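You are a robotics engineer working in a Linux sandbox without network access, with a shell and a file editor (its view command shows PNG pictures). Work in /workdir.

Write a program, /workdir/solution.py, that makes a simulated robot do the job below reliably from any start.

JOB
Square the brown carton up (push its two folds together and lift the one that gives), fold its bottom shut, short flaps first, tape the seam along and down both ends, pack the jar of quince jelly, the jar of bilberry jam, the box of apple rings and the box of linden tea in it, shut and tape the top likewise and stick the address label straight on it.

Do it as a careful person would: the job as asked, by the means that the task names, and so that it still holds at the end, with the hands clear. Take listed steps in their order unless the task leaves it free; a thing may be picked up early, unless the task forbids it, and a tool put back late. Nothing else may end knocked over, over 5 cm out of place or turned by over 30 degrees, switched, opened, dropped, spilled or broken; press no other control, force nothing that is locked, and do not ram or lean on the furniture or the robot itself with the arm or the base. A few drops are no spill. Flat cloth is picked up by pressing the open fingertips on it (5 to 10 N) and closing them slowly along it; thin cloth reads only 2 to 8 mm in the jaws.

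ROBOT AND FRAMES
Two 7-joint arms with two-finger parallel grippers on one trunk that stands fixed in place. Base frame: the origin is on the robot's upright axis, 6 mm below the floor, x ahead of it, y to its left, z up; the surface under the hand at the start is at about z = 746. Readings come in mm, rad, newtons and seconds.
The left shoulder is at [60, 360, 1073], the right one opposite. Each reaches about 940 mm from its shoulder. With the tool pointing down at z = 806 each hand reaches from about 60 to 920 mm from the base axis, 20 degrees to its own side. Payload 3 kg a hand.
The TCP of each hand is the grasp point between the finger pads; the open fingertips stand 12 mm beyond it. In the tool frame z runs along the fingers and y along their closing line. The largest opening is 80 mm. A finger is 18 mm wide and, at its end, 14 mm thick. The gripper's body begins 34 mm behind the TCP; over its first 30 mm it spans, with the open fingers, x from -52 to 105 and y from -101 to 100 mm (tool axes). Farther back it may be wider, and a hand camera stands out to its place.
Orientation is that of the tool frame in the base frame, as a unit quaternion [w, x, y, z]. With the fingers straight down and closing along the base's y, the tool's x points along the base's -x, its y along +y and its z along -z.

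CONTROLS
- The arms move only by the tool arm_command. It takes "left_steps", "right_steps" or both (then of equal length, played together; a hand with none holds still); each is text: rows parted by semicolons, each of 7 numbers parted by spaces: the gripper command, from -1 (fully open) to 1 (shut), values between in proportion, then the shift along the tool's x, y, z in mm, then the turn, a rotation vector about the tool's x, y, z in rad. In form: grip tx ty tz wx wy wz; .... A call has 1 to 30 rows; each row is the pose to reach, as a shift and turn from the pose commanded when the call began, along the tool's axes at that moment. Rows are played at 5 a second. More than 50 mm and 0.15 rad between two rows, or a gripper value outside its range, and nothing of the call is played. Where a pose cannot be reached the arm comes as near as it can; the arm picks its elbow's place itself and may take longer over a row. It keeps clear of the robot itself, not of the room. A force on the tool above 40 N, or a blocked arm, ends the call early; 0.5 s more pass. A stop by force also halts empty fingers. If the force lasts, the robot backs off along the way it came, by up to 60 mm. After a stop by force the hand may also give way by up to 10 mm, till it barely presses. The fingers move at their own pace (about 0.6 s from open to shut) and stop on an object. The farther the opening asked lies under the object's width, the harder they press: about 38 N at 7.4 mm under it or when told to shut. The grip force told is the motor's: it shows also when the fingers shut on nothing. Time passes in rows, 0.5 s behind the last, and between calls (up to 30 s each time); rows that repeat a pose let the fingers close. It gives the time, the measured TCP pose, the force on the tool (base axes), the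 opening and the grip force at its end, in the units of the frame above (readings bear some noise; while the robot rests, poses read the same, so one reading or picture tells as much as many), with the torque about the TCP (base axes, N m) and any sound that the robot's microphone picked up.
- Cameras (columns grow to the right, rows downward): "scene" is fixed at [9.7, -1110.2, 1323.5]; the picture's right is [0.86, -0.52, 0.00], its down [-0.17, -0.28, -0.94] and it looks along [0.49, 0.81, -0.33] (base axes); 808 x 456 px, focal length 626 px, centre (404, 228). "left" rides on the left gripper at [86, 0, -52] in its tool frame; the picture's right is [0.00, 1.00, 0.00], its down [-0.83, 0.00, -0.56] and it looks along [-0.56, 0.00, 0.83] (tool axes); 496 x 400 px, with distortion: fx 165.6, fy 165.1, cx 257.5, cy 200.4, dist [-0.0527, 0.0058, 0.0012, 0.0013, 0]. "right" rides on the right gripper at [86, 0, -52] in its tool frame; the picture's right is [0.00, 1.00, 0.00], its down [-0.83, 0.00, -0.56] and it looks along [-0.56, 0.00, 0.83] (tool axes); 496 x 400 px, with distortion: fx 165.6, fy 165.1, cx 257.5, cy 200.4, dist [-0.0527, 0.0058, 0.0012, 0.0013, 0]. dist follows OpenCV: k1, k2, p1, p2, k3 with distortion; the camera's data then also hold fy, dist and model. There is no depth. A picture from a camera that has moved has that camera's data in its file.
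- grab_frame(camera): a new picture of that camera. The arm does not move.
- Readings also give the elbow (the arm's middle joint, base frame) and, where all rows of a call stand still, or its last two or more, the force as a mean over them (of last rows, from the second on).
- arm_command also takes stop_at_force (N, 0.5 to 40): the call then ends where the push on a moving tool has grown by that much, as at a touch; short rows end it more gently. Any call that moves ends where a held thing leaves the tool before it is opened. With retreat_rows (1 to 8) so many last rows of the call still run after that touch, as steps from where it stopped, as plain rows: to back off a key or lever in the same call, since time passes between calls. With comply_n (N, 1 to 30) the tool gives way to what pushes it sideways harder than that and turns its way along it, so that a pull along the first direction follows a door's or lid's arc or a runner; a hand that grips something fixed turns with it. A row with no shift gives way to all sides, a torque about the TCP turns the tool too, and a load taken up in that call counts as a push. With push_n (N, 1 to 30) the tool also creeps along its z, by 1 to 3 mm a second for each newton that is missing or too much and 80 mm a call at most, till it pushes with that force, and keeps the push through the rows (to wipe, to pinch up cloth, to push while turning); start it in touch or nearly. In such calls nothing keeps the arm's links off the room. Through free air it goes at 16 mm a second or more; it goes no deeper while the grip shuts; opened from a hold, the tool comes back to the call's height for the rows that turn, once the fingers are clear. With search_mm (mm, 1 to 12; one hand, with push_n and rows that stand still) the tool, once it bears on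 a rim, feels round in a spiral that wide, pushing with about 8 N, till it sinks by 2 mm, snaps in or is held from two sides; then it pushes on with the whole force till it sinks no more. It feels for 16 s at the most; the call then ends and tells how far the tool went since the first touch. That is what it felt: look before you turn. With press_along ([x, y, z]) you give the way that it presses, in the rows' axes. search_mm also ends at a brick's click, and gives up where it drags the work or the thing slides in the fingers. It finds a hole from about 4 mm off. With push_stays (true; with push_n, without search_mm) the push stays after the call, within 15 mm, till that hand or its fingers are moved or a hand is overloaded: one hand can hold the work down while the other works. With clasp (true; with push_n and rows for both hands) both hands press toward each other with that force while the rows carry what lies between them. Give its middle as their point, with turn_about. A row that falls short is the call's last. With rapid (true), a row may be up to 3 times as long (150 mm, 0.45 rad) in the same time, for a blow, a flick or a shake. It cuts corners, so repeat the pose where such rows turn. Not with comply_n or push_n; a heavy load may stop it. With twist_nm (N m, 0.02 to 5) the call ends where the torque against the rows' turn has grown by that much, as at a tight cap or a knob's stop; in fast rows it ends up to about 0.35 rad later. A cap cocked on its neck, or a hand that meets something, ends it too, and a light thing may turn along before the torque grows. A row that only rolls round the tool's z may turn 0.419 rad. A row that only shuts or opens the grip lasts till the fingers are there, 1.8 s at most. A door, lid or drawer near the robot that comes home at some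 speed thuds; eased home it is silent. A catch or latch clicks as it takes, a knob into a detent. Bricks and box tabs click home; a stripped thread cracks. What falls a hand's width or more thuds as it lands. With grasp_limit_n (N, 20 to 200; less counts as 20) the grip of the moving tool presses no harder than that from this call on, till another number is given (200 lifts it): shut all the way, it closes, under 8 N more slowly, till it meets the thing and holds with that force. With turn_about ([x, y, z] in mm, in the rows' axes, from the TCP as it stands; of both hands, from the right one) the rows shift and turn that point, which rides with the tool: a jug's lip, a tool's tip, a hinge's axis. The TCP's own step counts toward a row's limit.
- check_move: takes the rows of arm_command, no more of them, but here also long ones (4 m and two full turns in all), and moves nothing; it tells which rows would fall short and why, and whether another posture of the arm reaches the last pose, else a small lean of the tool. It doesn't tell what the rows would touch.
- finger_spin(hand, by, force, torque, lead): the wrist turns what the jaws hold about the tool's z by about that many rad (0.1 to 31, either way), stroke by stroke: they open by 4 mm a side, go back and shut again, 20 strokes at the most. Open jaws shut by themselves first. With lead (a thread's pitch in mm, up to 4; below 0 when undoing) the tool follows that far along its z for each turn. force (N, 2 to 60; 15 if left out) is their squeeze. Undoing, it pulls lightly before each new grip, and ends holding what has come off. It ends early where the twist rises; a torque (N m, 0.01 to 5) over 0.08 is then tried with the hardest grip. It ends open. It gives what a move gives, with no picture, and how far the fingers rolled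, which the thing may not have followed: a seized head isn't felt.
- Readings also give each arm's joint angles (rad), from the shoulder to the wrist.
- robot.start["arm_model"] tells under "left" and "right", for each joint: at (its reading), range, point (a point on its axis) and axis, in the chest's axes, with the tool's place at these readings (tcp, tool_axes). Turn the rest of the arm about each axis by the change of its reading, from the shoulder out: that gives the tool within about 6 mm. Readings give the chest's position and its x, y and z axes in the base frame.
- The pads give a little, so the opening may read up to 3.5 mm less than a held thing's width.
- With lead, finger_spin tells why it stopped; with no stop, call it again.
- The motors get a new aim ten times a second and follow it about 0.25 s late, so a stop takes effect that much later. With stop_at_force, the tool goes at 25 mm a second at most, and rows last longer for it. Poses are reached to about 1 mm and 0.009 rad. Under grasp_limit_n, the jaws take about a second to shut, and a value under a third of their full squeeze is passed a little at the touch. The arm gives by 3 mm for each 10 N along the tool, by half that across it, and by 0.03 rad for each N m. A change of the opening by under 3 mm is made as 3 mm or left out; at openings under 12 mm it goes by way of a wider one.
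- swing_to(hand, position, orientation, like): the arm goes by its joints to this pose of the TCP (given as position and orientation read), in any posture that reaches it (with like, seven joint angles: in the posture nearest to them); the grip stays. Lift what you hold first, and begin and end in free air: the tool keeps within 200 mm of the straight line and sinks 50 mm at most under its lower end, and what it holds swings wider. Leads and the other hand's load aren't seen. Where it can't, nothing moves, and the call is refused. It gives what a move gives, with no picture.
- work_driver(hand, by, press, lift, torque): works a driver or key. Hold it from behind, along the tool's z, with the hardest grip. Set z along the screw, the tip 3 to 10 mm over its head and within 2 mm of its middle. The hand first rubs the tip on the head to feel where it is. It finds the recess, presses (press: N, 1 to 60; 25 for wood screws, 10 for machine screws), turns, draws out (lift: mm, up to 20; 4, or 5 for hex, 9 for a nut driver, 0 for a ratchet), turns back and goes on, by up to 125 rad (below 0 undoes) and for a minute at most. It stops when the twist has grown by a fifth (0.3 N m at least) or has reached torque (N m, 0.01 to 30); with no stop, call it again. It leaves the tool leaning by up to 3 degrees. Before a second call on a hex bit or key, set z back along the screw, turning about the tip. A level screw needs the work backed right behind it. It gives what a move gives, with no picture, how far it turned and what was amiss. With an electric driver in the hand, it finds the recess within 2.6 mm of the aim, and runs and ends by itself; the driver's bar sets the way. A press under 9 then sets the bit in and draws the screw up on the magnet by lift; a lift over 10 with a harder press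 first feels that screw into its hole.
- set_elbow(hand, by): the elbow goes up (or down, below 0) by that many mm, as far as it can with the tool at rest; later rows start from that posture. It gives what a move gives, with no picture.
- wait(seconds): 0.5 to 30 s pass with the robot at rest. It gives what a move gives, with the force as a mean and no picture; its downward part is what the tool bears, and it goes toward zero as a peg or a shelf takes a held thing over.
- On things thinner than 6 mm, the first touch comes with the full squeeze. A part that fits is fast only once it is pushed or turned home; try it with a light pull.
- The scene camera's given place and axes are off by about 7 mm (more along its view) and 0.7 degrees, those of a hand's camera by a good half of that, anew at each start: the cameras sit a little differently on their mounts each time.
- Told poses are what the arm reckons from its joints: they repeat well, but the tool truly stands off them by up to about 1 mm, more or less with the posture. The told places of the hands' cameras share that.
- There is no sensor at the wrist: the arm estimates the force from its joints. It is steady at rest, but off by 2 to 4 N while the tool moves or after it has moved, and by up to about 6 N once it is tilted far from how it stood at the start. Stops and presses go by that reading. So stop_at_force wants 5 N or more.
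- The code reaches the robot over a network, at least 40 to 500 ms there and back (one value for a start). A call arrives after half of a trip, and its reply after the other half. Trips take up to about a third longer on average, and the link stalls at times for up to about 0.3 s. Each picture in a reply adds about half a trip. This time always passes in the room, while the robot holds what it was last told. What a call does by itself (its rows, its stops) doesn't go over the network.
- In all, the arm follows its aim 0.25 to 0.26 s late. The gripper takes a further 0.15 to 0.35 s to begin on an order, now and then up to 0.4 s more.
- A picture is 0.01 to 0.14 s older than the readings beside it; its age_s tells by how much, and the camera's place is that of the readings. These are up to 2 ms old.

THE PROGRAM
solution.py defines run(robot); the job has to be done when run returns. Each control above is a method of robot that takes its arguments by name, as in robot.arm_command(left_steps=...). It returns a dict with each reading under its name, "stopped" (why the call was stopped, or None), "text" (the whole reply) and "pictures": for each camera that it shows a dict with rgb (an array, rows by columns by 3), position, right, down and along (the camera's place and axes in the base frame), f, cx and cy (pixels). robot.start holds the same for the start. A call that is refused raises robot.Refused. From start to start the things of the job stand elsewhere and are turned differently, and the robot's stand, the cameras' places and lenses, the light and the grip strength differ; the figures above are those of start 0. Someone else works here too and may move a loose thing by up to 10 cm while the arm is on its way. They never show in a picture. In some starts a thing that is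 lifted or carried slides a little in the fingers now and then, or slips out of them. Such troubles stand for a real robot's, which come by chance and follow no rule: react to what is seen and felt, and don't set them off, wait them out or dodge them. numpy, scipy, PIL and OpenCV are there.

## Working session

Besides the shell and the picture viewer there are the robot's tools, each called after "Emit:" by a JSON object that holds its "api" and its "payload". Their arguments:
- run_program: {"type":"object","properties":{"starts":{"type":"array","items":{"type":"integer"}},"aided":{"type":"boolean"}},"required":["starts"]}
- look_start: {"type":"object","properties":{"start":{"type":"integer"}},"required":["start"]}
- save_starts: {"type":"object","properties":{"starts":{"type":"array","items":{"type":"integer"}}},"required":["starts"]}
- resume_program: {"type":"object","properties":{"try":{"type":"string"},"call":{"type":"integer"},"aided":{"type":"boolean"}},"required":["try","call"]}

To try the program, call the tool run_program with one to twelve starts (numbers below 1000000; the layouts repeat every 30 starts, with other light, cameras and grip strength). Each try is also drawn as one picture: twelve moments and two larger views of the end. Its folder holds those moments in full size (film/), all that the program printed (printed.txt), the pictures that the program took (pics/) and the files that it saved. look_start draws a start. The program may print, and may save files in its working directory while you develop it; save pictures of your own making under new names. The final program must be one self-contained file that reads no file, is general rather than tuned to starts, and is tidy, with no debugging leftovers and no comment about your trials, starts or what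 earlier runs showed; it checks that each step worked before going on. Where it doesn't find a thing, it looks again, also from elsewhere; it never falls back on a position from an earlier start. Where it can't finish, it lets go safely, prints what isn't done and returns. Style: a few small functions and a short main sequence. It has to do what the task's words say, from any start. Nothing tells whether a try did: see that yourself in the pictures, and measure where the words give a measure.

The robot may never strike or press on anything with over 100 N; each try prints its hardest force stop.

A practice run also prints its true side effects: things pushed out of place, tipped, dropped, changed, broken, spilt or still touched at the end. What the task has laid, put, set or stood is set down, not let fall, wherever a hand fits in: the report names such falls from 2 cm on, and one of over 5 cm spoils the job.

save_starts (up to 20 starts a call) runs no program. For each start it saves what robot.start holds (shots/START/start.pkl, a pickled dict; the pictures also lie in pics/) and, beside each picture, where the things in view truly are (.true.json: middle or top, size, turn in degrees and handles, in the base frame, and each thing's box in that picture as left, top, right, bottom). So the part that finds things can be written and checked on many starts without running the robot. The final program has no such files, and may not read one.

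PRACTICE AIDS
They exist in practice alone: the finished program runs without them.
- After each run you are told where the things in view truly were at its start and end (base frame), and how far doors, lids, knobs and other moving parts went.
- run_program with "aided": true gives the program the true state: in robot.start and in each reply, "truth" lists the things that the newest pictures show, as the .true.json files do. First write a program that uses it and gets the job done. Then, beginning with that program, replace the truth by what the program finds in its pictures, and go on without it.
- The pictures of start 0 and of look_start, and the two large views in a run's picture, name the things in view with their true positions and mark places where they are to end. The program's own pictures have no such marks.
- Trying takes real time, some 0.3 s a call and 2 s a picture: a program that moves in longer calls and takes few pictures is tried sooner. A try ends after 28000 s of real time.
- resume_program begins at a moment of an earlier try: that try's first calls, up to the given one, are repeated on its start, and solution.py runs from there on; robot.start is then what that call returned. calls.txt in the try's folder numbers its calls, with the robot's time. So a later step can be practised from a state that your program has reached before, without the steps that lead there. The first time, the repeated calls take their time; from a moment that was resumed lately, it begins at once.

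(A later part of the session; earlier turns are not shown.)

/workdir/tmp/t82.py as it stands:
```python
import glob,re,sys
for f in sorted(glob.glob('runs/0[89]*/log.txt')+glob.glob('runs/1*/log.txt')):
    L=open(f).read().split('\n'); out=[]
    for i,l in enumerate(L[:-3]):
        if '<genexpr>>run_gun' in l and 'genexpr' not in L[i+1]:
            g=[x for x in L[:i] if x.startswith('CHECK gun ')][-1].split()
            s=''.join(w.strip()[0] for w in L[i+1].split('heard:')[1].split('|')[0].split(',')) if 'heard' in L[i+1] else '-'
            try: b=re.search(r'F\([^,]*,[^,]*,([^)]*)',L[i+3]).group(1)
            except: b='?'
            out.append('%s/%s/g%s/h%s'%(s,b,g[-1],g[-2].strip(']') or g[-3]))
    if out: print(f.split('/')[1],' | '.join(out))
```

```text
truly, at the start (base frame, mm): brown carton middle [459.0, 113.0, 751.0], turned -50.0 degrees; jar of quince jelly middle [467.0, 343.0, 780.0], turned -24.0 degrees; brown carton inside top [424.0, 85.0, 838.0], turned -50.0 degrees; jar of bilberry jam middle [405.0, -140.0, 780.0], turned 23.0 degrees; box of apple rings middle [357.0, -263.0, 769.0], turned -89.0 degrees; box of linden tea middle [497.0, 453.0, 767.0], turned 68.0 degrees; address label middle [650.0, 348.0, 824.0], turned -81.0 degrees; leaflet middle [838.0, -143.0, 882.0], turned -97.0 degrees; label feeder middle [675.0, 352.0, 787.0], turned -81.0 degrees; brown carton right wall middle [591.0, -44.0, 754.0], turned to 2.0 degrees (shut 90.0, open 0.0); brown carton left top flap middle [505.0, 198.0, 758.0], turned to 0.0 degrees (shut 90.0, open 0.0); brown carton back wall middle [568.0, -17.0, 761.0], turned to 178.0 degrees (shut 90.0, open 0.0); brown carton right bottom flap middle [521.0, -102.0, 754.0], turned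 to -0.0 degrees (shut 90.0, open 0.0); brown carton back top flap middle [640.0, 43.0, 761.0], turned to 0.0 degrees (shut 90.0, open 0.0); brown carton front top flap middle [531.0, 174.0, 751.0], turned to 0.0 degrees (shut 90.0, open 0.0); brown carton back bottom flap middle [496.0, -77.0, 761.0], turned to 0.0 degrees (shut 90.0, open 0.0)
truly, at the end (base frame, mm): brown carton middle [510.0, 89.0, 801.0], turned 0.0 degrees; address label middle [513.0, 44.0, 854.0], turned -90.0 degrees; blue tape gun middle [424.0, -413.0, 778.0], turned -9.0 degrees; brown carton front top flap middle [510.0, 45.0, 852.0], turned to 89.9 degrees (shut 90.0, open 0.0); brown carton back top flap middle [517.0, -42.0, 852.0], turned to 89.7 degrees (shut 90.0, open 0.0); brown carton back wall middle [517.0, -85.0, 802.0], turned to 92.3 degrees (shut 90.0, open 0.0); label feeder middle [675.0, 352.0, 787.0], turned -81.0 degrees; brown carton left top flap middle [435.0, 3.0, 848.0], turned to 89.7 degrees (shut 90.0, open 0.0); brown carton left wall middle [392.0, 1.0, 802.0], turned to 87.7 degrees (shut 90.0, open 0.0); brown carton back bottom flap middle [517.0, -42.0, 751.0], turned to 90.0 degrees (shut 90.0, open 0.0)
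truly, parts that move: brown carton right wall turns from 90 (shut) to 0 (open) degrees: 2 at the start, 2 to 94.4 on the way, 87.7 at the end; brown carton left top flap turns from 90 (shut) to 0 (open) degrees: 0 at the start, 0 to 91 on the way, 89.7 at the end; brown carton back wall turns from 90 (shut) to 0 (open) degrees: 178 at the start, 85.6 to 178 on the way, 92.3 at the end; brown carton right bottom flap turns from 90 (shut) to 0 (open) degrees: -0 at the start, -0.1 to 93.1 on the way, 89.7 at the end; brown carton back top flap turns from 90 (shut) to 0 (open) degrees: 0 at the start, -0.4 to 90.3 on the way, 89.7 at the end; brown carton front top flap turns from 90 (shut) to 0 (open) degrees: 0 at the start, 0 to 90.3 on the way, 89.9 at the end; brown carton back bottom flap turns from 90 (shut) to 0 (open) degrees: 0 at the start, -1.5 to 90.3 on the way, 90 at the end; brown carton left wall turns from 90 (shut) to 0 (open) degrees: 2 at the start, 2 to 94.4 on the way, 87.7 at the end

start 124: the program ran to its end; ended at 1485 s after 636 calls; force stops 0; side effects: none; picture: runs/106_start124/film.png
truly, at the start (base frame, mm): brown carton middle [398.0, 49.0, 736.0], turned -78.0 degrees; jar of quince jelly middle [387.0, 241.0, 765.0], turned 167.0 degrees; brown carton inside top [355.0, 40.0, 822.0], turned -78.0 degrees; jar of bilberry jam middle [532.0, -303.0, 765.0], turned -124.0 degrees; box of apple rings middle [408.0, -340.0, 754.0], turned -149.0 degrees; box of linden tea middle [516.0, 335.0, 752.0], turned 95.0 degrees; address label middle [673.0, 248.0, 809.0], turned -59.0 degrees; label feeder middle [695.0, 261.0, 771.0], turned -59.0 degrees; brown carton back top flap middle [526.0, -97.0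, 746.0], turned to 0.0 degrees (shut 90.0, open 0.0); brown carton back wall middle [434.0, -117.0, 746.0], turned to 178.0 degrees (shut 90.0, open 0.0); brown carton right top flap middle [529.0, -132.0, 739.0], turned to -0.0 degrees (shut 90.0, open 0.0); brown carton right wall middle [442.0, -151.0, 739.0], turned to 2.0 degrees (shut 90.0, open 0.0); brown carton left top flap middle [479.0, 103.0, 743.0], turned to 0.0 degrees (shut 90.0, open 0.0); brown carton back bottom flap middle [342.0, -137.0, 746.0], turned to 0.0 degrees (shut 90.0, open 0.0); brown carton left wall middle [391.0, 84.0, 743.0], turned to 2.0 degrees (shut 90.0, open 0.0); brown carton right bottom flap middle [354.0, -170.0, 739.0], turned to -0.0 degrees (shut 90.0, open 0.0)
truly, at the end (base frame, mm): brown carton middle [449.0, 79.0, 786.0], turned 0.0 degrees; address label middle [453.0, 34.0, 839.0], turned -90.0 degrees; brown carton back top flap middle [456.0, -51.0, 837.0], turned to 90.1 degrees (shut 90.0, open 0.0); brown carton back wall middle [456.0, -95.0, 786.0], turned to 92.3 degrees (shut 90.0, open 0.0); brown carton front top flap middle [449.0, 36.0, 837.0], turned to 90.2 degrees (shut 90.0, open 0.0); brown carton right top flap middle [531.0, -9.0, 833.0], turned to 89.9 degrees (shut 90.0, open 0.0); blue tape gun middle [513.0, -505.0, 763.0], turned 17.0 degrees; label feeder middle [695.0, 261.0, 771.0], turned -59.0 degrees; brown carton left top flap middle [374.0, -7.0, 833.0], turned to 89.9 degrees (shut 90.0, open 0.0); brown carton back bottom flap middle [456.0, -51.0, 736.0], turned to 90.0 degrees (shut 90.0, open 0.0); brown carton right wall middle [574.0, -7.0, 786.0], turned to 87.7 degrees (shut 90.0, open 0.0); brown carton left wall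 middle [330.0, -9.0, 786.0], turned to 87.7 degrees (shut 90.0, open 0.0); leaflet middle [762.0, -104.0, 867.0], turned -73.0 degrees
truly, parts that move: brown carton back top flap turns from 90 (shut) to 0 (open) degrees: 0 at the start, -1.2 to 90.3 on the way, 90.1 at the end; brown carton back wall turns from 90 (shut) to 0 (open) degrees: 178 at the start, 85.2 to 178 on the way, 92.3 at the end; brown carton right top flap turns from 90 (shut) to 0 (open) degrees: -0 at the start, -0 to 93.4 on the way, 89.9 at the end; brown carton right wall turns from 90 (shut) to 0 (open) degrees: 2 at the start, 2 to 94.8 on the way, 87.7 at the end; brown carton left top flap turns from 90 (shut) to 0 (open) degrees: 0 at the start, 0 to 93.2 on the way, 89.9 at the end; brown carton back bottom flap turns from 90 (shut) to 0 (open) degrees: 0 at the start, -1.5 to 90.3 on the way, 90 at the end; brown carton left wall turns from 90 (shut) to 0 (open) degrees: 2 at the start, 2 to 94.8 on the way, 87.7 at the end; brown carton right bottom flap turns from 90 (shut) to 0 (open) degrees: -0 at the start, -0 to 91.4 on the way, 89.7 at the end

start 125: the program ran to its end; ended at 1311 s after 605 calls; force stops 0; side effects: none; picture: runs/106_start125/film.png
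truly, at the start (base frame, mm): brown carton middle [556.0, 138.0, 749.0], turned -88.0 degrees; jar of quince jelly middle [427.0, 408.0, 779.0], turned 179.0 degrees; brown carton inside top [511.0, 136.0, 836.0], turned -88.0 degrees; jar of bilberry jam middle [736.0, -221.0, 779.0], turned 68.0 degrees; box of apple rings middle [432.0, -239.0, 768.0], turned -98.0 degrees; box of linden tea middle [600.0, 367.0, 766.0], turned 173.0 degrees; address label middle [751.0, 377.0, 823.0], turned -59.0 degrees; brown carton back bottom flap middle [469.0, -35.0, 759.0], turned to 0.0 degrees (shut 90.0, open 0.0); label feeder middle [773.0, 390.0, 785.0], turned -59.0 degrees; brown carton right bottom flap middle [475.0, -70.0, 752.0], turned to -0.0 degrees (shut 90.0, open 0.0); brown carton back wall middle [563.0, -31.0, 759.0], turned to 178.0 degrees (shut 90.0, open 0.0); brown carton right wall middle [565.0, -67.0, 752.0], turned to 2.0 degrees (shut 90.0, open 0.0); brown carton left wall middle [554.0, 173.0, 756.0], turned to 2.0 degrees (shut 90.0, open 0.0); brown carton left top flap middle [644.0, 177.0, 756.0], turned to 0.0 degrees (shut 90.0, open 0.0); brown carton left bottom flap middle [464.0, 170.0, 756.0], turned to 0.0 degrees (shut 90.0, open 0.0); brown carton front bottom flap middle [462.0, 134.0, 749.0], turned to 0.0 degrees (shut 90.0, open 0.0)
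truly, at the end (base frame, mm): brown carton middle [519.0, 89.0, 800.0], turned 0.0 degrees; address label middle [519.0, 44.0, 853.0], turned -91.0 degrees; brown carton front top flap middle [519.0, 46.0, 851.0], turned to 90.0 degrees (shut 90.0, open 0.0); brown carton back top flap middle [526.0, -41.0, 851.0], turned to 89.9 degrees (shut 90.0, open 0.0); brown carton back wall middle [526.0, -85.0, 800.0], turned to 92.3 degrees (shut 90.0, open 0.0); brown carton left top flap middle [444.0, 4.0, 847.0], turned to 89.7 degrees (shut 90.0, open 0.0); blue tape gun middle [676.0, -370.0, 777.0], turned 12.0 degrees; brown carton left wall middle [401.0, 2.0, 800.0], turned to 87.7 degrees (shut 90.0, open 0.0); brown carton back bottom flap middle [526.0, -41.0, 749.0], turned to 90.0 degrees (shut 90.0, open 0.0); label feeder middle [773.0, 390.0, 785.0], turned -59.0 degrees
truly, parts that move: brown carton back bottom flap turns from 90 (shut) to 0 (open) degrees: 0 at the start, -1.5 to 90.3 on the way, 90 at the end; brown carton right bottom flap turns from 90 (shut) to 0 (open) degrees: -0 at the start, -0 to 93.3 on the way, 89.7 at the end; brown carton back wall turns from 90 (shut) to 0 (open) degrees: 178 at the start, 85.1 to 178 on the way, 92.3 at the end; brown carton right wall turns from 90 (shut) to 0 (open) degrees: 2 at the start, 2 to 94.9 on the way, 87.7 at the end; brown carton left wall turns from 90 (shut) to 0 (open) degrees: 2 at the start, 2 to 94.9 on the way, 87.7 at the end; brown carton left top flap turns from 90 (shut) to 0 (open) degrees: 0 at the start, 0 to 92.5 on the way, 89.7 at the end; brown carton left bottom flap turns from 90 (shut) to 0 (open) degrees: 0 at the start, 0 to 90 on the way, 89.7 at the end; brown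 carton front bottom flap turns from 90 (shut) to 0 (open) degrees: 0 at the start, -2.2 to 90.3 on the way, 90 at the end

start 126: the program ran to its end; ended at 1301 s after 635 calls; force stops 0; side effects: none; picture: runs/106_start126/film.png
truly, at the start (base frame, mm): jar of quince jelly middle [439.0, 267.0, 779.0], turned 25.0 degrees; brown carton inside top [545.0, 99.0, 836.0], turned -120.0 degrees; jar of bilberry jam middle [546.0, -267.0, 779.0], turned -114.0 degrees; box of apple rings middle [431.0, -262.0, 768.0], turned 78.0 degrees; box of linden tea middle [645.0, 291.0, 766.0], turned 177.0 degrees; address label middle [731.0, 309.0, 823.0], turned -86.0 degrees; brown carton back top flap middle [580.0, -117.0, 759.0], turned to 0.0 degrees (shut 90.0, open 0.0); brown carton right top flap middle [559.0, -146.0, 753.0], turned to -0.0 degrees (shut 90.0, open 0.0); brown carton back wall middle [499.0, -71.0, 759.0], turned to 178.0 degrees (shut 90.0, open 0.0); brown carton right wall middle [481.0, -101.0, 753.0], turned to 2.0 degrees (shut 90.0, open 0.0); label feeder middle [757.0, 311.0, 785.0], turned -86.0 degrees; brown carton right bottom flap middle [404.0, -56.0, 753.0], turned to -0.0 degrees (shut 90.0, open 0.0); brown carton back bottom flap middle [418.0, -24.0, 759.0], turned to 0.0 degrees (shut 90.0, open 0.0); brown carton left bottom flap middle [523.0, 152.0, 756.0], turned to 0.0 degrees (shut 90.0, open 0.0); blue tape gun middle [613.0, -446.0, 777.0], turned 16.0 degrees; brown carton front bottom flap middle [503.0, 123.0, 750.0], turned to 0.0 degrees (shut 90.0, open 0.0)
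truly, at the end (base frame, mm): brown carton middle [509.0, 89.0, 800.0], turned 0.0 degrees; address label middle [514.0, 46.0, 853.0], turned -90.0 degrees; brown carton front top flap middle [509.0, 46.0, 851.0], turned to 90.0 degrees (shut 90.0, open 0.0); brown carton back top flap middle [516.0, -41.0, 851.0], turned to 90.0 degrees (shut 90.0, open 0.0); brown carton back wall middle [517.0, -85.0, 800.0], turned to 92.3 degrees (shut 90.0, open 0.0); brown carton left top flap middle [434.0, 3.0, 847.0], turned to 89.7 degrees (shut 90.0, open 0.0); blue tape gun middle [624.0, -442.0, 777.0], turned 16.0 degrees; brown carton right top flap middle [592.0, 1.0, 847.0], turned to 89.7 degrees (shut 90.0, open 0.0); brown carton left wall middle [391.0, 1.0, 800.0], turned to 87.7 degrees (shut 90.0, open 0.0); label feeder middle [757.0, 311.0, 785.0], turned -86.0 degrees
truly, parts that move: brown carton back top flap turns from 90 (shut) to 0 (open) degrees: 0 at the start, -0.2 to 90.3 on the way, 90 at the end; brown carton right top flap turns from 90 (shut) to 0 (open) degrees: -0 at the start, -0 to 93.5 on the way, 89.7 at the end; brown carton back wall turns from 90 (shut) to 0 (open) degrees: 178 at the start, 85.1 to 178 on the way, 92.3 at the end; brown carton right wall turns from 90 (shut) to 0 (open) degrees: 2 at the start, 2 to 94.9 on the way, 87.7 at the end; brown carton right bottom flap turns from 90 (shut) to 0 (open) degrees: -0 at the start, -0 to 91 on the way, 89.7 at the end; brown carton back bottom flap turns from 90 (shut) to 0 (open) degrees: 0 at the start, -1.5 to 90.3 on the way, 90 at the end; brown carton left bottom flap turns from 90 (shut) to 0 (open) degrees: 0 at the start, 0 to 90 on the way, 89.7 at the end; brown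 carton front bottom flap turns from 90 (shut) to 0 (open) degrees: 0 at the start, -2 to 90.3 on the way, 90 at the end

start 127: the program ran to its end; ended at 1323 s after 666 calls; force stops 0; side effects: none; picture: runs/106_start127/film.png
truly, at the start (base frame, mm): brown carton middle [505.0, 158.0, 734.0], turned -113.0 degrees; jar of quince jelly middle [555.0, 483.0, 763.0], turned -58.0 degrees; brown carton inside top [464.0, 176.0, 820.0], turned -113.0 degrees; jar of bilberry jam middle [623.0, -196.0, 763.0], turned 139.0 degrees; box of apple rings middle [490.0, -212.0, 752.0], turned -133.0 degrees; box of linden tea middle [508.0, 382.0, 750.0], turned -77.0 degrees; address label middle [686.0, 355.0, 807.0], turned -83.0 degrees; brown carton back top flap middle [524.0, -35.0, 743.0], turned to 0.0 degrees (shut 90.0, open 0.0); brown carton right top flap middle [507.0, -66.0, 737.0], turned to -0.0 degrees (shut 90.0, open 0.0); brown carton back wall middle [438.0, 2.0, 743.0], turned to 178.0 degrees (shut 90.0, open 0.0); brown carton right wall middle [424.0, -31.0, 737.0], turned to 2.0 degrees (shut 90.0, open 0.0); brown carton front top flap middle [591.0, 121.0, 734.0], turned to 0.0 degrees (shut 90.0, open 0.0); brown carton back bottom flap middle [351.0, 39.0, 743.0], turned to 0.0 degrees (shut 90.0, open 0.0); leaflet middle [811.0, -47.0, 865.0], turned -84.0 degrees; brown carton right bottom flap middle [341.0, 5.0, 737.0], turned to -0.0 degrees (shut 90.0, open 0.0); brown carton left top flap middle [601.0, 155.0, 741.0], turned to 0.0 degrees (shut 90.0, open 0.0)
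truly, at the end (base frame, mm): brown carton middle [509.0, 89.0, 784.0], turned 0.0 degrees; address label middle [515.0, 46.0, 837.0], turned -90.0 degrees; brown carton front top flap middle [509.0, 46.0, 835.0], turned to 89.9 degrees (shut 90.0, open 0.0); blue tape gun middle [563.0, -384.0, 761.0], turned -17.0 degrees; brown carton back top flap middle [515.0, -42.0, 835.0], turned to 89.8 degrees (shut 90.0, open 0.0); brown carton back wall middle [515.0, -85.0, 784.0], turned to 92.3 degrees (shut 90.0, open 0.0); brown carton left top flap middle [433.0, 4.0, 831.0], turned to 89.7 degrees (shut 90.0, open 0.0); label feeder middle [712.0, 359.0, 769.0], turned -83.0 degrees; brown carton right top flap middle [591.0, 0.0, 831.0], turned to 89.7 degrees (shut 90.0, open 0.0); brown carton left wall middle [390.0, 2.0, 784.0], turned to 87.7 degrees (shut 90.0, open 0.0); brown carton back bottom flap middle [515.0, -42.0, 734.0], turned to 90.0 degrees (shut 90.0, open 0.0); brown carton right wall middle [634.0, 2.0, 784.0], turned to 87.7 degrees (shut 90.0, open 0.0)
truly, parts that move: brown carton back top flap turns from 90 (shut) to 0 (open) degrees: 0 at the start, 0 to 90.3 on the way, 89.8 at the end; brown carton right top flap turns from 90 (shut) to 0 (open) degrees: -0 at the start, -0 to 93.8 on the way, 89.7 at the end; brown carton back wall turns from 90 (shut) to 0 (open) degrees: 178 at the start, 85.4 to 178 on the way, 92.3 at the end; brown carton right wall turns from 90 (shut) to 0 (open) degrees: 2 at the start, 2 to 94.6 on the way, 87.7 at the end; brown carton front top flap turns from 90 (shut) to 0 (open) degrees: 0 at the start, 0 to 90.3 on the way, 89.9 at the end; brown carton back bottom flap turns from 90 (shut) to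 0 (open) degrees: 0 at the start, -1.5 to 90.3 on the way, 90 at the end; brown carton right bottom flap turns from 90 (shut) to 0 (open) degrees: -0 at the start, -0 to 91 on the way, 89.7 at the end; brown carton left top flap turns from 90 (shut) to 0 (open) degrees: 0 at the start, 0 to 91.8 on the way, 89.7 at the end

start 128: the program ran to its end; ended at 1319 s after 655 calls; force stops 0; side effects: none; picture: runs/106_start128/film.png
truly, at the start (base frame, mm): jar of quince jelly middle [574.0, 196.0, 771.0], turned 34.0 degrees; brown carton inside top [497.0, 32.0, 829.0], turned -109.0 degrees; jar of bilberry jam middle [449.0, -302.0, 771.0], turned -48.0 degrees; box of apple rings middle [363.0, -278.0, 760.0], turned -13.0 degrees; box of linden tea middle [517.0, 363.0, 758.0], turned -33.0 degrees; address label middle [703.0, 247.0, 815.0], turned -115.0 degrees; brown carton back wall middle [484.0, -143.0, 752.0], turned to 178.0 degrees (shut 90.0, open 0.0); brown carton right wall middle [473.0, -176.0, 745.0], turned to 2.0 degrees (shut 90.0, open 0.0); brown carton back top flap middle [573.0, -173.0, 752.0], turned to 0.0 degrees (shut 90.0, open 0.0); brown carton right top flap middle [558.0, -205.0, 745.0], turned to -0.0 degrees (shut 90.0, open 0.0); brown carton left bottom flap middle [466.0, 80.0, 749.0], turned to 0.0 degrees (shut 90.0, open 0.0); brown carton back bottom flap middle [396.0, -112.0, 752.0], turned to 0.0 degrees (shut 90.0, open 0.0); brown carton right bottom flap middle [388.0, -147.0, 745.0], turned to -0.0 degrees (shut 90.0, open 0.0); brown carton left wall middle [551.0, 51.0, 749.0], turned to 2.0 degrees (shut 90.0, open 0.0); brown carton front bottom flap middle [451.0, 48.0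, 742.0], turned to 0.0 degrees (shut 90.0, open 0.0); label feeder middle [727.0, 236.0, 778.0], turned -115.0 degrees
truly, at the end (base frame, mm): brown carton middle [498.0, 89.0, 793.0], turned -1.0 degrees; address label middle [497.0, 45.0, 845.0], turned -90.0 degrees; brown carton front top flap middle [498.0, 46.0, 843.0], turned to 90.0 degrees (shut 90.0, open 0.0); brown carton back top flap middle [503.0, -41.0, 843.0], turned to 89.9 degrees (shut 90.0, open 0.0); brown carton back wall middle [503.0, -85.0, 793.0], turned to 92.3 degrees (shut 90.0, open 0.0); brown carton left top flap middle [422.0, 4.0, 840.0], turned to 89.7 degrees (shut 90.0, open 0.0); blue tape gun middle [538.0, -504.0, 769.0], turned 1.0 degrees; label feeder middle [727.0, 236.0, 778.0], turned -115.0 degrees; brown carton left wall middle [379.0, 3.0, 793.0], turned to 87.7 degrees (shut 90.0, open 0.0); brown carton back bottom flap middle [503.0, -41.0, 742.0], turned to 90.0 degrees (shut 90.0, open 0.0); brown carton right wall middle [622.0, 1.0, 793.0], turned to 87.7 degrees (shut 90.0, open 0.0)
truly, parts that move: brown carton back wall turns from 90 (shut) to 0 (open) degrees: 178 at the start, 85 to 178 on the way, 92.3 at the end; brown carton right wall turns from 90 (shut) to 0 (open) degrees: 2 at the start, 2 to 95 on the way, 87.7 at the end; brown carton back top flap turns from 90 (shut) to 0 (open) degrees: 0 at the start, -0.3 to 90.3 on the way, 89.9 at the end; brown carton right top flap turns from 90 (shut) to 0 (open) degrees: -0 at the start, -0 to 93.7 on the way, 89.7 at the end; brown carton left bottom flap turns from 90 (shut) to 0 (open) degrees: 0 at the start, 0 to 90 on the way, 89.7 at the end; brown carton back bottom flap turns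 from 90 (shut) to 0 (open) degrees: 0 at the start, -1.5 to 90.3 on the way, 90 at the end; brown carton right bottom flap turns from 90 (shut) to 0 (open) degrees: -0 at the start, -0 to 93.4 on the way, 89.7 at the end; brown carton left wall turns from 90 (shut) to 0 (open) degrees: 2 at the start, 2 to 95 on the way, 87.7 at the end
```

```bash
cd /workdir && for d in runs/106_*; do echo $d $(grep -h "CHECK tape" $d/log.txt | cut -c12- | tr '\n' '|') $(grep -h "RETRY\|FAILED\|CRASH\|CHECK fallen\|left the tool" $d/log.txt | cut -c1-60| tr '\n' '|'); done; python3 tmp/t82.py | grep ^106 | sed 's#/h[0-9.]*##g'; python3 - <<'E'
import cv2,glob,numpy as np
ims=[]
for d in sorted(glob.glob('/workdir/runs/106_*')):
    fs=sorted([f for f in glob.glob(d+'/pics/*.png')],key=lambda f:int(f.split('/')[-1].split('_')[0]))
    ims.append(np.hstack([cv2.imread(f)[150:330,160:350] for f in fs[-5:-3]]))
cv2.imwrite('/workdir/tmp/m.png',np.vstack([np.hstack(ims[i:i+4]) for i in (0,4,8)]))
E
```

```text
runs/106_start121 1.0 1.0 1.0|1.0 1.0 1.0|
runs/106_start122 1.0 1.0 1.0|1.0 1.0 1.0|
runs/106_start123 1.0 1.0 1.0|1.0 1.0 1.0| CHECK fallen bilberry jam (0.88,0.46,0.66) (52,52,62) (340.2|
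runs/106_start124 1.0 1.0 1.0|1.0 1.0 1.0| CHECK fallen quince jelly (0.88,0.20,0.48) (52,52,62) (469.4|
runs/106_start125 1.0 1.0 1.0|1.0 1.0 1.0| CHECK fallen apple rings (0.97,0.89,0.51,0.40) (85,52,40) (4|
runs/106_start126 1.0 1.0 1.0|1.0 1.0 1.0|
runs/106_start127 1.0 1.0 1.0|1.0 1.0 1.0| [295] 593s deliver>travel:1442 L(721,520,996) e(0,0,0) F(-1,|CHECK fallen linden tea (0.93,0.75,0.68,0.35) (75,48,36) (70|[380] 736s pack_jar>stow>carry:1114 L(555,483,858) e(0,0,0) |CHECK fallen quince jelly (0.76,0.27,0.53) (52,52,62) (554.4|
runs/106_start128 1.0 1.0 1.0|1.0 1.0 1.0| CHECK fallen linden tea (0.81,0.80,0.61,0.49) (75,48,36) (60|
runs/106_start138 1.0 1.0 1.0|1.0 1.0 1.0|
runs/106_start140 1.0 1.0 1.0|0.98 1.0 1.0|
runs/106_start144 1.0 1.0 1.0|1.0 1.0 1.0| [203] 451s tape_bottom>tape>carry:1114 R(445,-452,833) e(0,0|CHECK fallen tape gun (0.69,0.33,0.19,0.18) (306,125,51) (47|[518] 1151s tape_top>tape>carry:1114 R(446,-453,853) e(0,0,0|CHECK fallen tape gun (0.67,0.34,0.20,0.17) (306,125,51) (47|
runs/106_start148 1.0 1.0 1.0|1.0 1.0 1.0|
106_start121 rrr/10/g30.6 | rrr/6/g30.9
106_start122 rrr/12/g37.2 | rr/10/g37.0
106_start123 rrr/10/g39.0 | rrr/11/g39.0
106_start124 rrr/17/g41.7 | rr/16/g41.9
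106_start125 rr/10/g34.8 | r/13/g34.8
106_start126 rr/13/g30.1 | rr/10/g29.9
106_start127 rrr/12/g28.1 | rrr/8/g27.9
106_start128 rrr/14/g40.7 | rrr/13/g41.3
106_start138 rrr/13/g34.8 | rr/9/g34.0
106_start140 rrr/12/g25.5 | rr/22/g25.9
106_start144 rr/13/g37.1 | rr/16/g37.5
106_start148 rrr/9/g40.3 | rrr/8/g40.6
```

View /workdir/tmp/m.png

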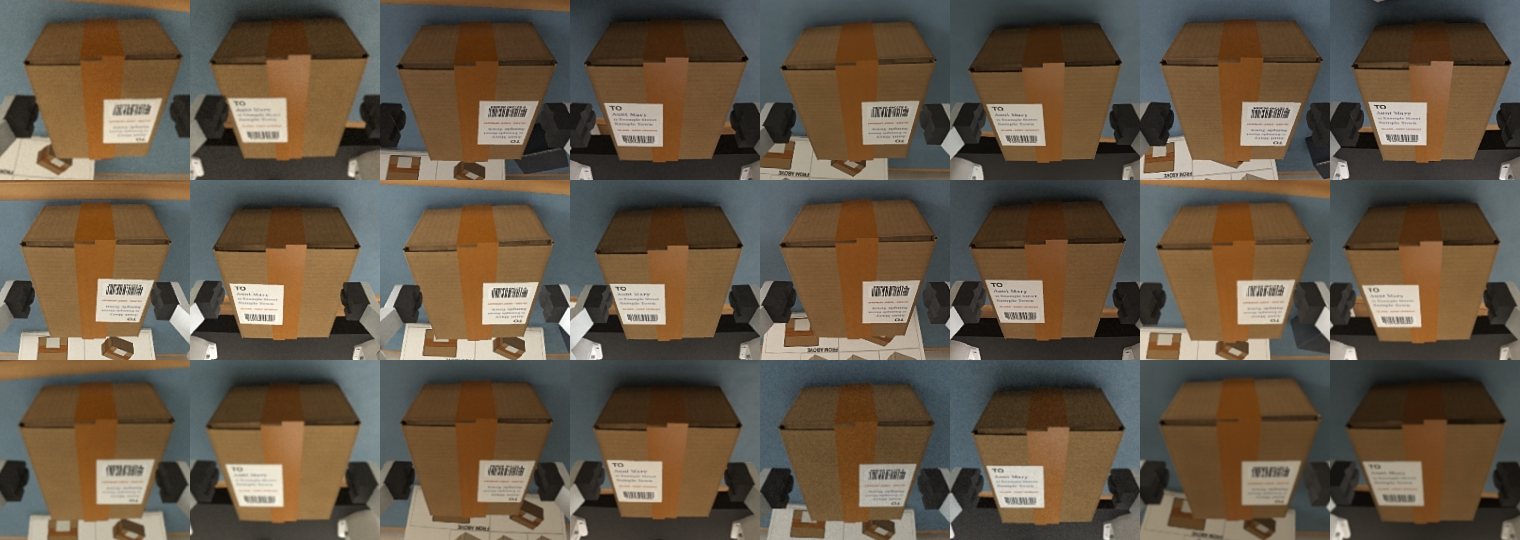

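```bash
cd /workdir && cat src/*.py > solution.py && python3 dev/lint.py; python3 -m py_compile solution.py; sed -n 1,22p solution.py; awk 'length>121' solution.py; grep -n -i "truth\|open(\|start [0-9]\|debug\|trial" solution.py; grep -n "print(" solution.py; wc -l solution.py; md5sum solution.py
```

```text
"""Erect a flat carton, tape its bottom, pack it, tape its top and label it.

Lengths are in mm, angles in degrees, and poses are 4 x 4 matrices in the base frame.
"""
import itertools
from contextlib import suppress

import cv2
import numpy as np
from numpy.linalg import inv, norm
from scipy.optimize import least_squares
from scipy.spatial import ConvexHull, KDTree
from scipy.spatial.transform import Rotation

# ------------------------------------------------------------------ geometry

X, Y, Z = np.eye(3)
SIDE = {'left': 1, 'right': -1}


def sin(deg):
    return np.sin(np.radians(deg))
1414:        print(f'tape gun: {failure}')
1599:            print(f'{act.__name__}: {failure}')
1608:            print('Not done:', ', '.join(rest.__name__.replace('_', ' ') for rest in STEPS[index:]))
1610:    print('The carton is packed, taped and labelled.')
1610 solution.py
2aa31d77a3ecd66cbd3f24a41a4697b3  solution.py
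```

Emit:
{"api": "run_program", "payload": {"starts": [129,130,131,132,133,134,135,136,137,139,141,142]}}

```text
start 129: the program ran to its end; ended at 1288 s after 646 calls; force stops 0; side effects: none; picture: runs/107_start129/film.png
truly, at the start (base frame, mm): jar of quince jelly middle [477.0, 304.0, 765.0], turned -99.0 degrees; brown carton inside top [485.0, 45.0, 822.0], turned -102.0 degrees; jar of bilberry jam middle [577.0, -345.0, 765.0], turned 135.0 degrees; box of apple rings middle [382.0, -324.0, 754.0], turned -116.0 degrees; box of linden tea middle [406.0, 286.0, 752.0], turned 172.0 degrees; address label middle [713.0, 178.0, 809.0], turned -92.0 degrees; brown carton back wall middle [494.0, -131.0, 745.0], turned to 178.0 degrees (shut 90.0, open 0.0); brown carton back top flap middle [586.0, -150.0, 745.0], turned to 0.0 degrees (shut 90.0, open 0.0); brown carton right wall middle [487.0, -165.0, 738.0], turned to 2.0 degrees (shut 90.0, open 0.0); brown carton right top flap middle [575.0, -183.0, 738.0], turned to -0.0 degrees (shut 90.0, open 0.0); brown carton back bottom flap middle [402.0, -112.0, 745.0], turned to 0.0 degrees (shut 90.0, open 0.0); brown carton right bottom flap middle [399.0, -147.0, 738.0], turned to -0.0 degrees (shut 90.0, open 0.0); brown carton left bottom flap middle [448.0, 88.0, 742.0], turned to 0.0 degrees (shut 90.0, open 0.0); brown carton front top flap middle [621.0, 16.0, 735.0], turned to 0.0 degrees (shut 90.0, open 0.0); brown carton left wall middle [536.0, 70.0, 742.0], turned to 2.0 degrees (shut 90.0, open 0.0); label feeder middle [739.0, 177.0, 771.0], turned -92.0 degrees
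truly, at the end (base frame, mm): brown carton middle [509.0, 89.0, 786.0], turned 0.0 degrees; address label middle [514.0, 41.0, 839.0], turned -90.0 degrees; brown carton front top flap middle [510.0, 46.0, 837.0], turned to 90.0 degrees (shut 90.0, open 0.0); brown carton back top flap middle [517.0, -42.0, 837.0], turned to 89.9 degrees (shut 90.0, open 0.0); brown carton back wall middle [517.0, -85.0, 786.0], turned to 92.3 degrees (shut 90.0, open 0.0); blue tape gun middle [500.0, -487.0, 763.0], turned 1.0 degrees; brown carton left top flap middle [435.0, 3.0, 833.0], turned to 89.7 degrees (shut 90.0, open 0.0); brown carton right top flap middle [592.0, 1.0, 833.0], turned to 89.7 degrees (shut 90.0, open 0.0); brown carton left wall middle [391.0, 1.0, 786.0], turned to 87.7 degrees (shut 90.0, open 0.0); brown carton back bottom flap middle [517.0, -42.0, 735.0], turned to 90.0 degrees (shut 90.0, open 0.0); label feeder middle [739.0, 177.0, 771.0], turned -92.0 degrees; brown carton right wall middle [635.0, 3.0, 786.0], turned to 87.7 degrees (shut 90.0, open 0.0)
truly, parts that move: brown carton back wall turns from 90 (shut) to 0 (open) degrees: 178 at the start, 84.9 to 178 on the way, 92.3 at the end; brown carton back top flap turns from 90 (shut) to 0 (open) degrees: 0 at the start, 0 to 90.3 on the way, 89.9 at the end; brown carton right wall turns from 90 (shut) to 0 (open) degrees: 2 at the start, 2 to 95.1 on the way, 87.7 at the end; brown carton right top flap turns from 90 (shut) to 0 (open) degrees: -0 at the start, -0 to 93 on the way, 89.7 at the end; brown carton back bottom flap turns from 90 (shut) to 0 (open) degrees: 0 at the start, -1.5 to 90.3 on the way, 90 at the end; brown carton right bottom flap turns from 90 (shut) to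 0 (open) degrees: -0 at the start, -0 to 92.4 on the way, 89.7 at the end; brown carton left bottom flap turns from 90 (shut) to 0 (open) degrees: 0 at the start, 0 to 90 on the way, 89.7 at the end; brown carton front top flap turns from 90 (shut) to 0 (open) degrees: 0 at the start, 0 to 90.3 on the way, 90 at the end
The carton is packed, taped and labelled.

start 130: the program ran to its end; ended at 1478 s after 612 calls; force stops 0; side effects: none; picture: runs/107_start130/film.png
truly, at the start (base frame, mm): jar of quince jelly middle [412.0, 57.0, 763.0], turned -3.0 degrees; brown carton inside top [534.0, -18.0, 821.0], turned -107.0 degrees; jar of bilberry jam middle [666.0, -414.0, 763.0], turned -117.0 degrees; box of apple rings middle [519.0, -350.0, 752.0], turned 74.0 degrees; box of linden tea middle [611.0, 250.0, 750.0], turned 147.0 degrees; address label middle [738.0, 176.0, 807.0], turned -117.0 degrees; brown carton right top flap middle [604.0, -253.0, 737.0], turned to -0.0 degrees (shut 90.0, open 0.0); brown carton back top flap middle [618.0, -220.0, 744.0], turned to 0.0 degrees (shut 90.0, open 0.0); brown carton right wall middle [518.0, -227.0, 737.0], turned to 2.0 degrees (shut 90.0, open 0.0); brown carton back wall middle [528.0, -193.0, 744.0], turned to 178.0 degrees (shut 90.0, open 0.0); brown carton left bottom flap middle [501.0, 29.0, 741.0], turned to 0.0 degrees (shut 90.0, open 0.0); brown carton right bottom flap middle [432.0, -201.0, 737.0], turned to -0.0 degrees (shut 90.0, open 0.0); brown carton back bottom flap middle [438.0, -166.0, 744.0], turned to 0.0 degrees (shut 90.0, open 0.0); blue tape gun middle [554.0, -586.0, 761.0], turned -12.0 degrees; brown carton left wall middle [587.0,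 3.0, 741.0], turned to 2.0 degrees (shut 90.0, open 0.0); label feeder middle [761.0, 165.0, 770.0], turned -117.0 degrees
truly, at the end (base frame, mm): brown carton middle [529.0, 89.0, 785.0], turned 1.0 degrees; address label middle [531.0, 46.0, 837.0], turned -88.0 degrees; brown carton front top flap middle [529.0, 46.0, 835.0], turned to 90.0 degrees (shut 90.0, open 0.0); brown carton back top flap middle [536.0, -41.0, 836.0], turned to 89.9 degrees (shut 90.0, open 0.0); brown carton back wall middle [537.0, -84.0, 785.0], turned to 92.3 degrees (shut 90.0, open 0.0); brown carton left top flap middle [454.0, 4.0, 832.0], turned to 89.7 degrees (shut 90.0, open 0.0); brown carton right top flap middle [612.0, 2.0, 832.0], turned to 89.7 degrees (shut 90.0, open 0.0); brown carton left wall middle [411.0, 1.0, 785.0], turned to 87.7 degrees (shut 90.0, open 0.0); label feeder middle [761.0, 165.0, 770.0], turned -117.0 degrees; blue tape gun middle [559.0, -587.0, 761.0], turned -10.0 degrees; brown carton right wall middle [655.0, 4.0, 785.0], turned to 87.7 degrees (shut 90.0, open 0.0)
truly, parts that move: brown carton right top flap turns from 90 (shut) to 0 (open) degrees: -0 at the start, -0 to 93.8 on the way, 89.7 at the end; brown carton back top flap turns from 90 (shut) to 0 (open) degrees: 0 at the start, -0.1 to 90.3 on the way, 89.9 at the end; brown carton right wall turns from 90 (shut) to 0 (open) degrees: 2 at the start, 2 to 94.5 on the way, 87.7 at the end; brown carton back wall turns from 90 (shut) to 0 (open) degrees: 178 at the start, 85.5 to 178 on the way, 92.3 at the end; brown carton left bottom flap turns from 90 (shut) to 0 (open) degrees: 0 at the start, 0 to 90 on the way, 89.7 at the end; brown carton right bottom flap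 turns from 90 (shut) to 0 (open) degrees: -0 at the start, -0 to 92.8 on the way, 89.7 at the end; brown carton back bottom flap turns from 90 (shut) to 0 (open) degrees: 0 at the start, -1.5 to 90.3 on the way, 89.7 at the end; brown carton left wall turns from 90 (shut) to 0 (open) degrees: 2 at the start, 2 to 94.5 on the way, 87.7 at the end
The carton is packed, taped and labelled.

start 131: the program ran to its end; ended at 1466 s after 611 calls; force stops 0; side effects: none; picture: runs/107_start131/film.png
truly, at the start (base frame, mm): brown carton middle [419.0, 82.0, 732.0], turned -72.0 degrees; jar of quince jelly middle [496.0, 444.0, 761.0], turned -140.0 degrees; brown carton inside top [377.0, 68.0, 819.0], turned -72.0 degrees; jar of bilberry jam middle [517.0, -237.0, 761.0], turned 124.0 degrees; box of apple rings middle [301.0, -245.0, 750.0], turned -163.0 degrees; box of linden tea middle [595.0, 205.0, 748.0], turned 125.0 degrees; address label middle [726.0, 256.0, 805.0], turned -112.0 degrees; brown carton back wall middle [472.0, -79.0, 742.0], turned to 178.0 degrees (shut 90.0, open 0.0); brown carton right wall middle [483.0, -112.0, 735.0], turned to 2.0 degrees (shut 90.0, open 0.0); brown carton back top flap middle [562.0, -50.0, 742.0], turned to 0.0 degrees (shut 90.0, open 0.0); brown carton back bottom flap middle [383.0, -108.0, 742.0], turned to 0.0 degrees (shut 90.0, open 0.0); brown carton right top flap middle [569.0, -84.0, 735.0], turned to -0.0 degrees (shut 90.0, open 0.0); brown carton right bottom flap middle [398.0, -140.0, 735.0], turned to -0.0 degrees (shut 90.0, open 0.0); leaflet middle [740.0, -95.0, 863.0], turned -93.0 degrees; brown carton left top flap middle [494.0, 144.0, 739.0], turned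 to 0.0 degrees (shut 90.0, open 0.0); brown carton front top flap middle [508.0, 112.0, 732.0], turned to 0.0 degrees (shut 90.0, open 0.0)
truly, at the end (base frame, mm): brown carton middle [469.0, 89.0, 782.0], turned 0.0 degrees; address label middle [475.0, 43.0, 835.0], turned -89.0 degrees; brown carton front top flap middle [469.0, 45.0, 833.0], turned to 90.0 degrees (shut 90.0, open 0.0); blue tape gun middle [537.0, -404.0, 759.0], turned -4.0 degrees; brown carton back top flap middle [476.0, -42.0, 833.0], turned to 90.0 degrees (shut 90.0, open 0.0); brown carton back wall middle [476.0, -85.0, 783.0], turned to 92.3 degrees (shut 90.0, open 0.0); brown carton left top flap middle [394.0, 3.0, 829.0], turned to 89.7 degrees (shut 90.0, open 0.0); brown carton right top flap middle [551.0, 1.0, 829.0], turned to 89.7 degrees (shut 90.0, open 0.0); label feeder middle [750.0, 246.0, 768.0], turned -112.0 degrees; leaflet middle [740.0, -95.0, 863.0], turned -93.0 degrees; brown carton left wall middle [350.0, 1.0, 783.0], turned to 87.7 degrees (shut 90.0, open 0.0); brown carton right wall middle [594.0, 2.0, 783.0], turned to 87.7 degrees (shut 90.0, open 0.0)
truly, parts that move: brown carton back wall turns from 90 (shut) to 0 (open) degrees: 178 at the start, 85.2 to 178 on the way, 92.3 at the end; brown carton right wall turns from 90 (shut) to 0 (open) degrees: 2 at the start, 2 to 94.8 on the way, 87.7 at the end; brown carton back top flap turns from 90 (shut) to 0 (open) degrees: 0 at the start, -0.3 to 90.3 on the way, 90 at the end; brown carton back bottom flap turns from 90 (shut) to 0 (open) degrees: 0 at the start, -1.5 to 90.3 on the way, 90 at the end; brown carton right top flap turns from 90 (shut) to 0 (open) degrees: -0 at the start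, -0 to 93.5 on the way, 89.7 at the end; brown carton right bottom flap turns from 90 (shut) to 0 (open) degrees: -0 at the start, -0 to 91.4 on the way, 89.7 at the end; brown carton left top flap turns from 90 (shut) to 0 (open) degrees: 0 at the start, 0 to 92.7 on the way, 89.7 at the end; brown carton front top flap turns from 90 (shut) to 0 (open) degrees: 0 at the start, -1.1 to 90.3 on the way, 90 at the end
The carton is packed, taped and labelled.

start 132: the program ran to its end; ended at 1369 s after 610 calls; force stops 0; side effects: none; picture: runs/107_start132/film.png
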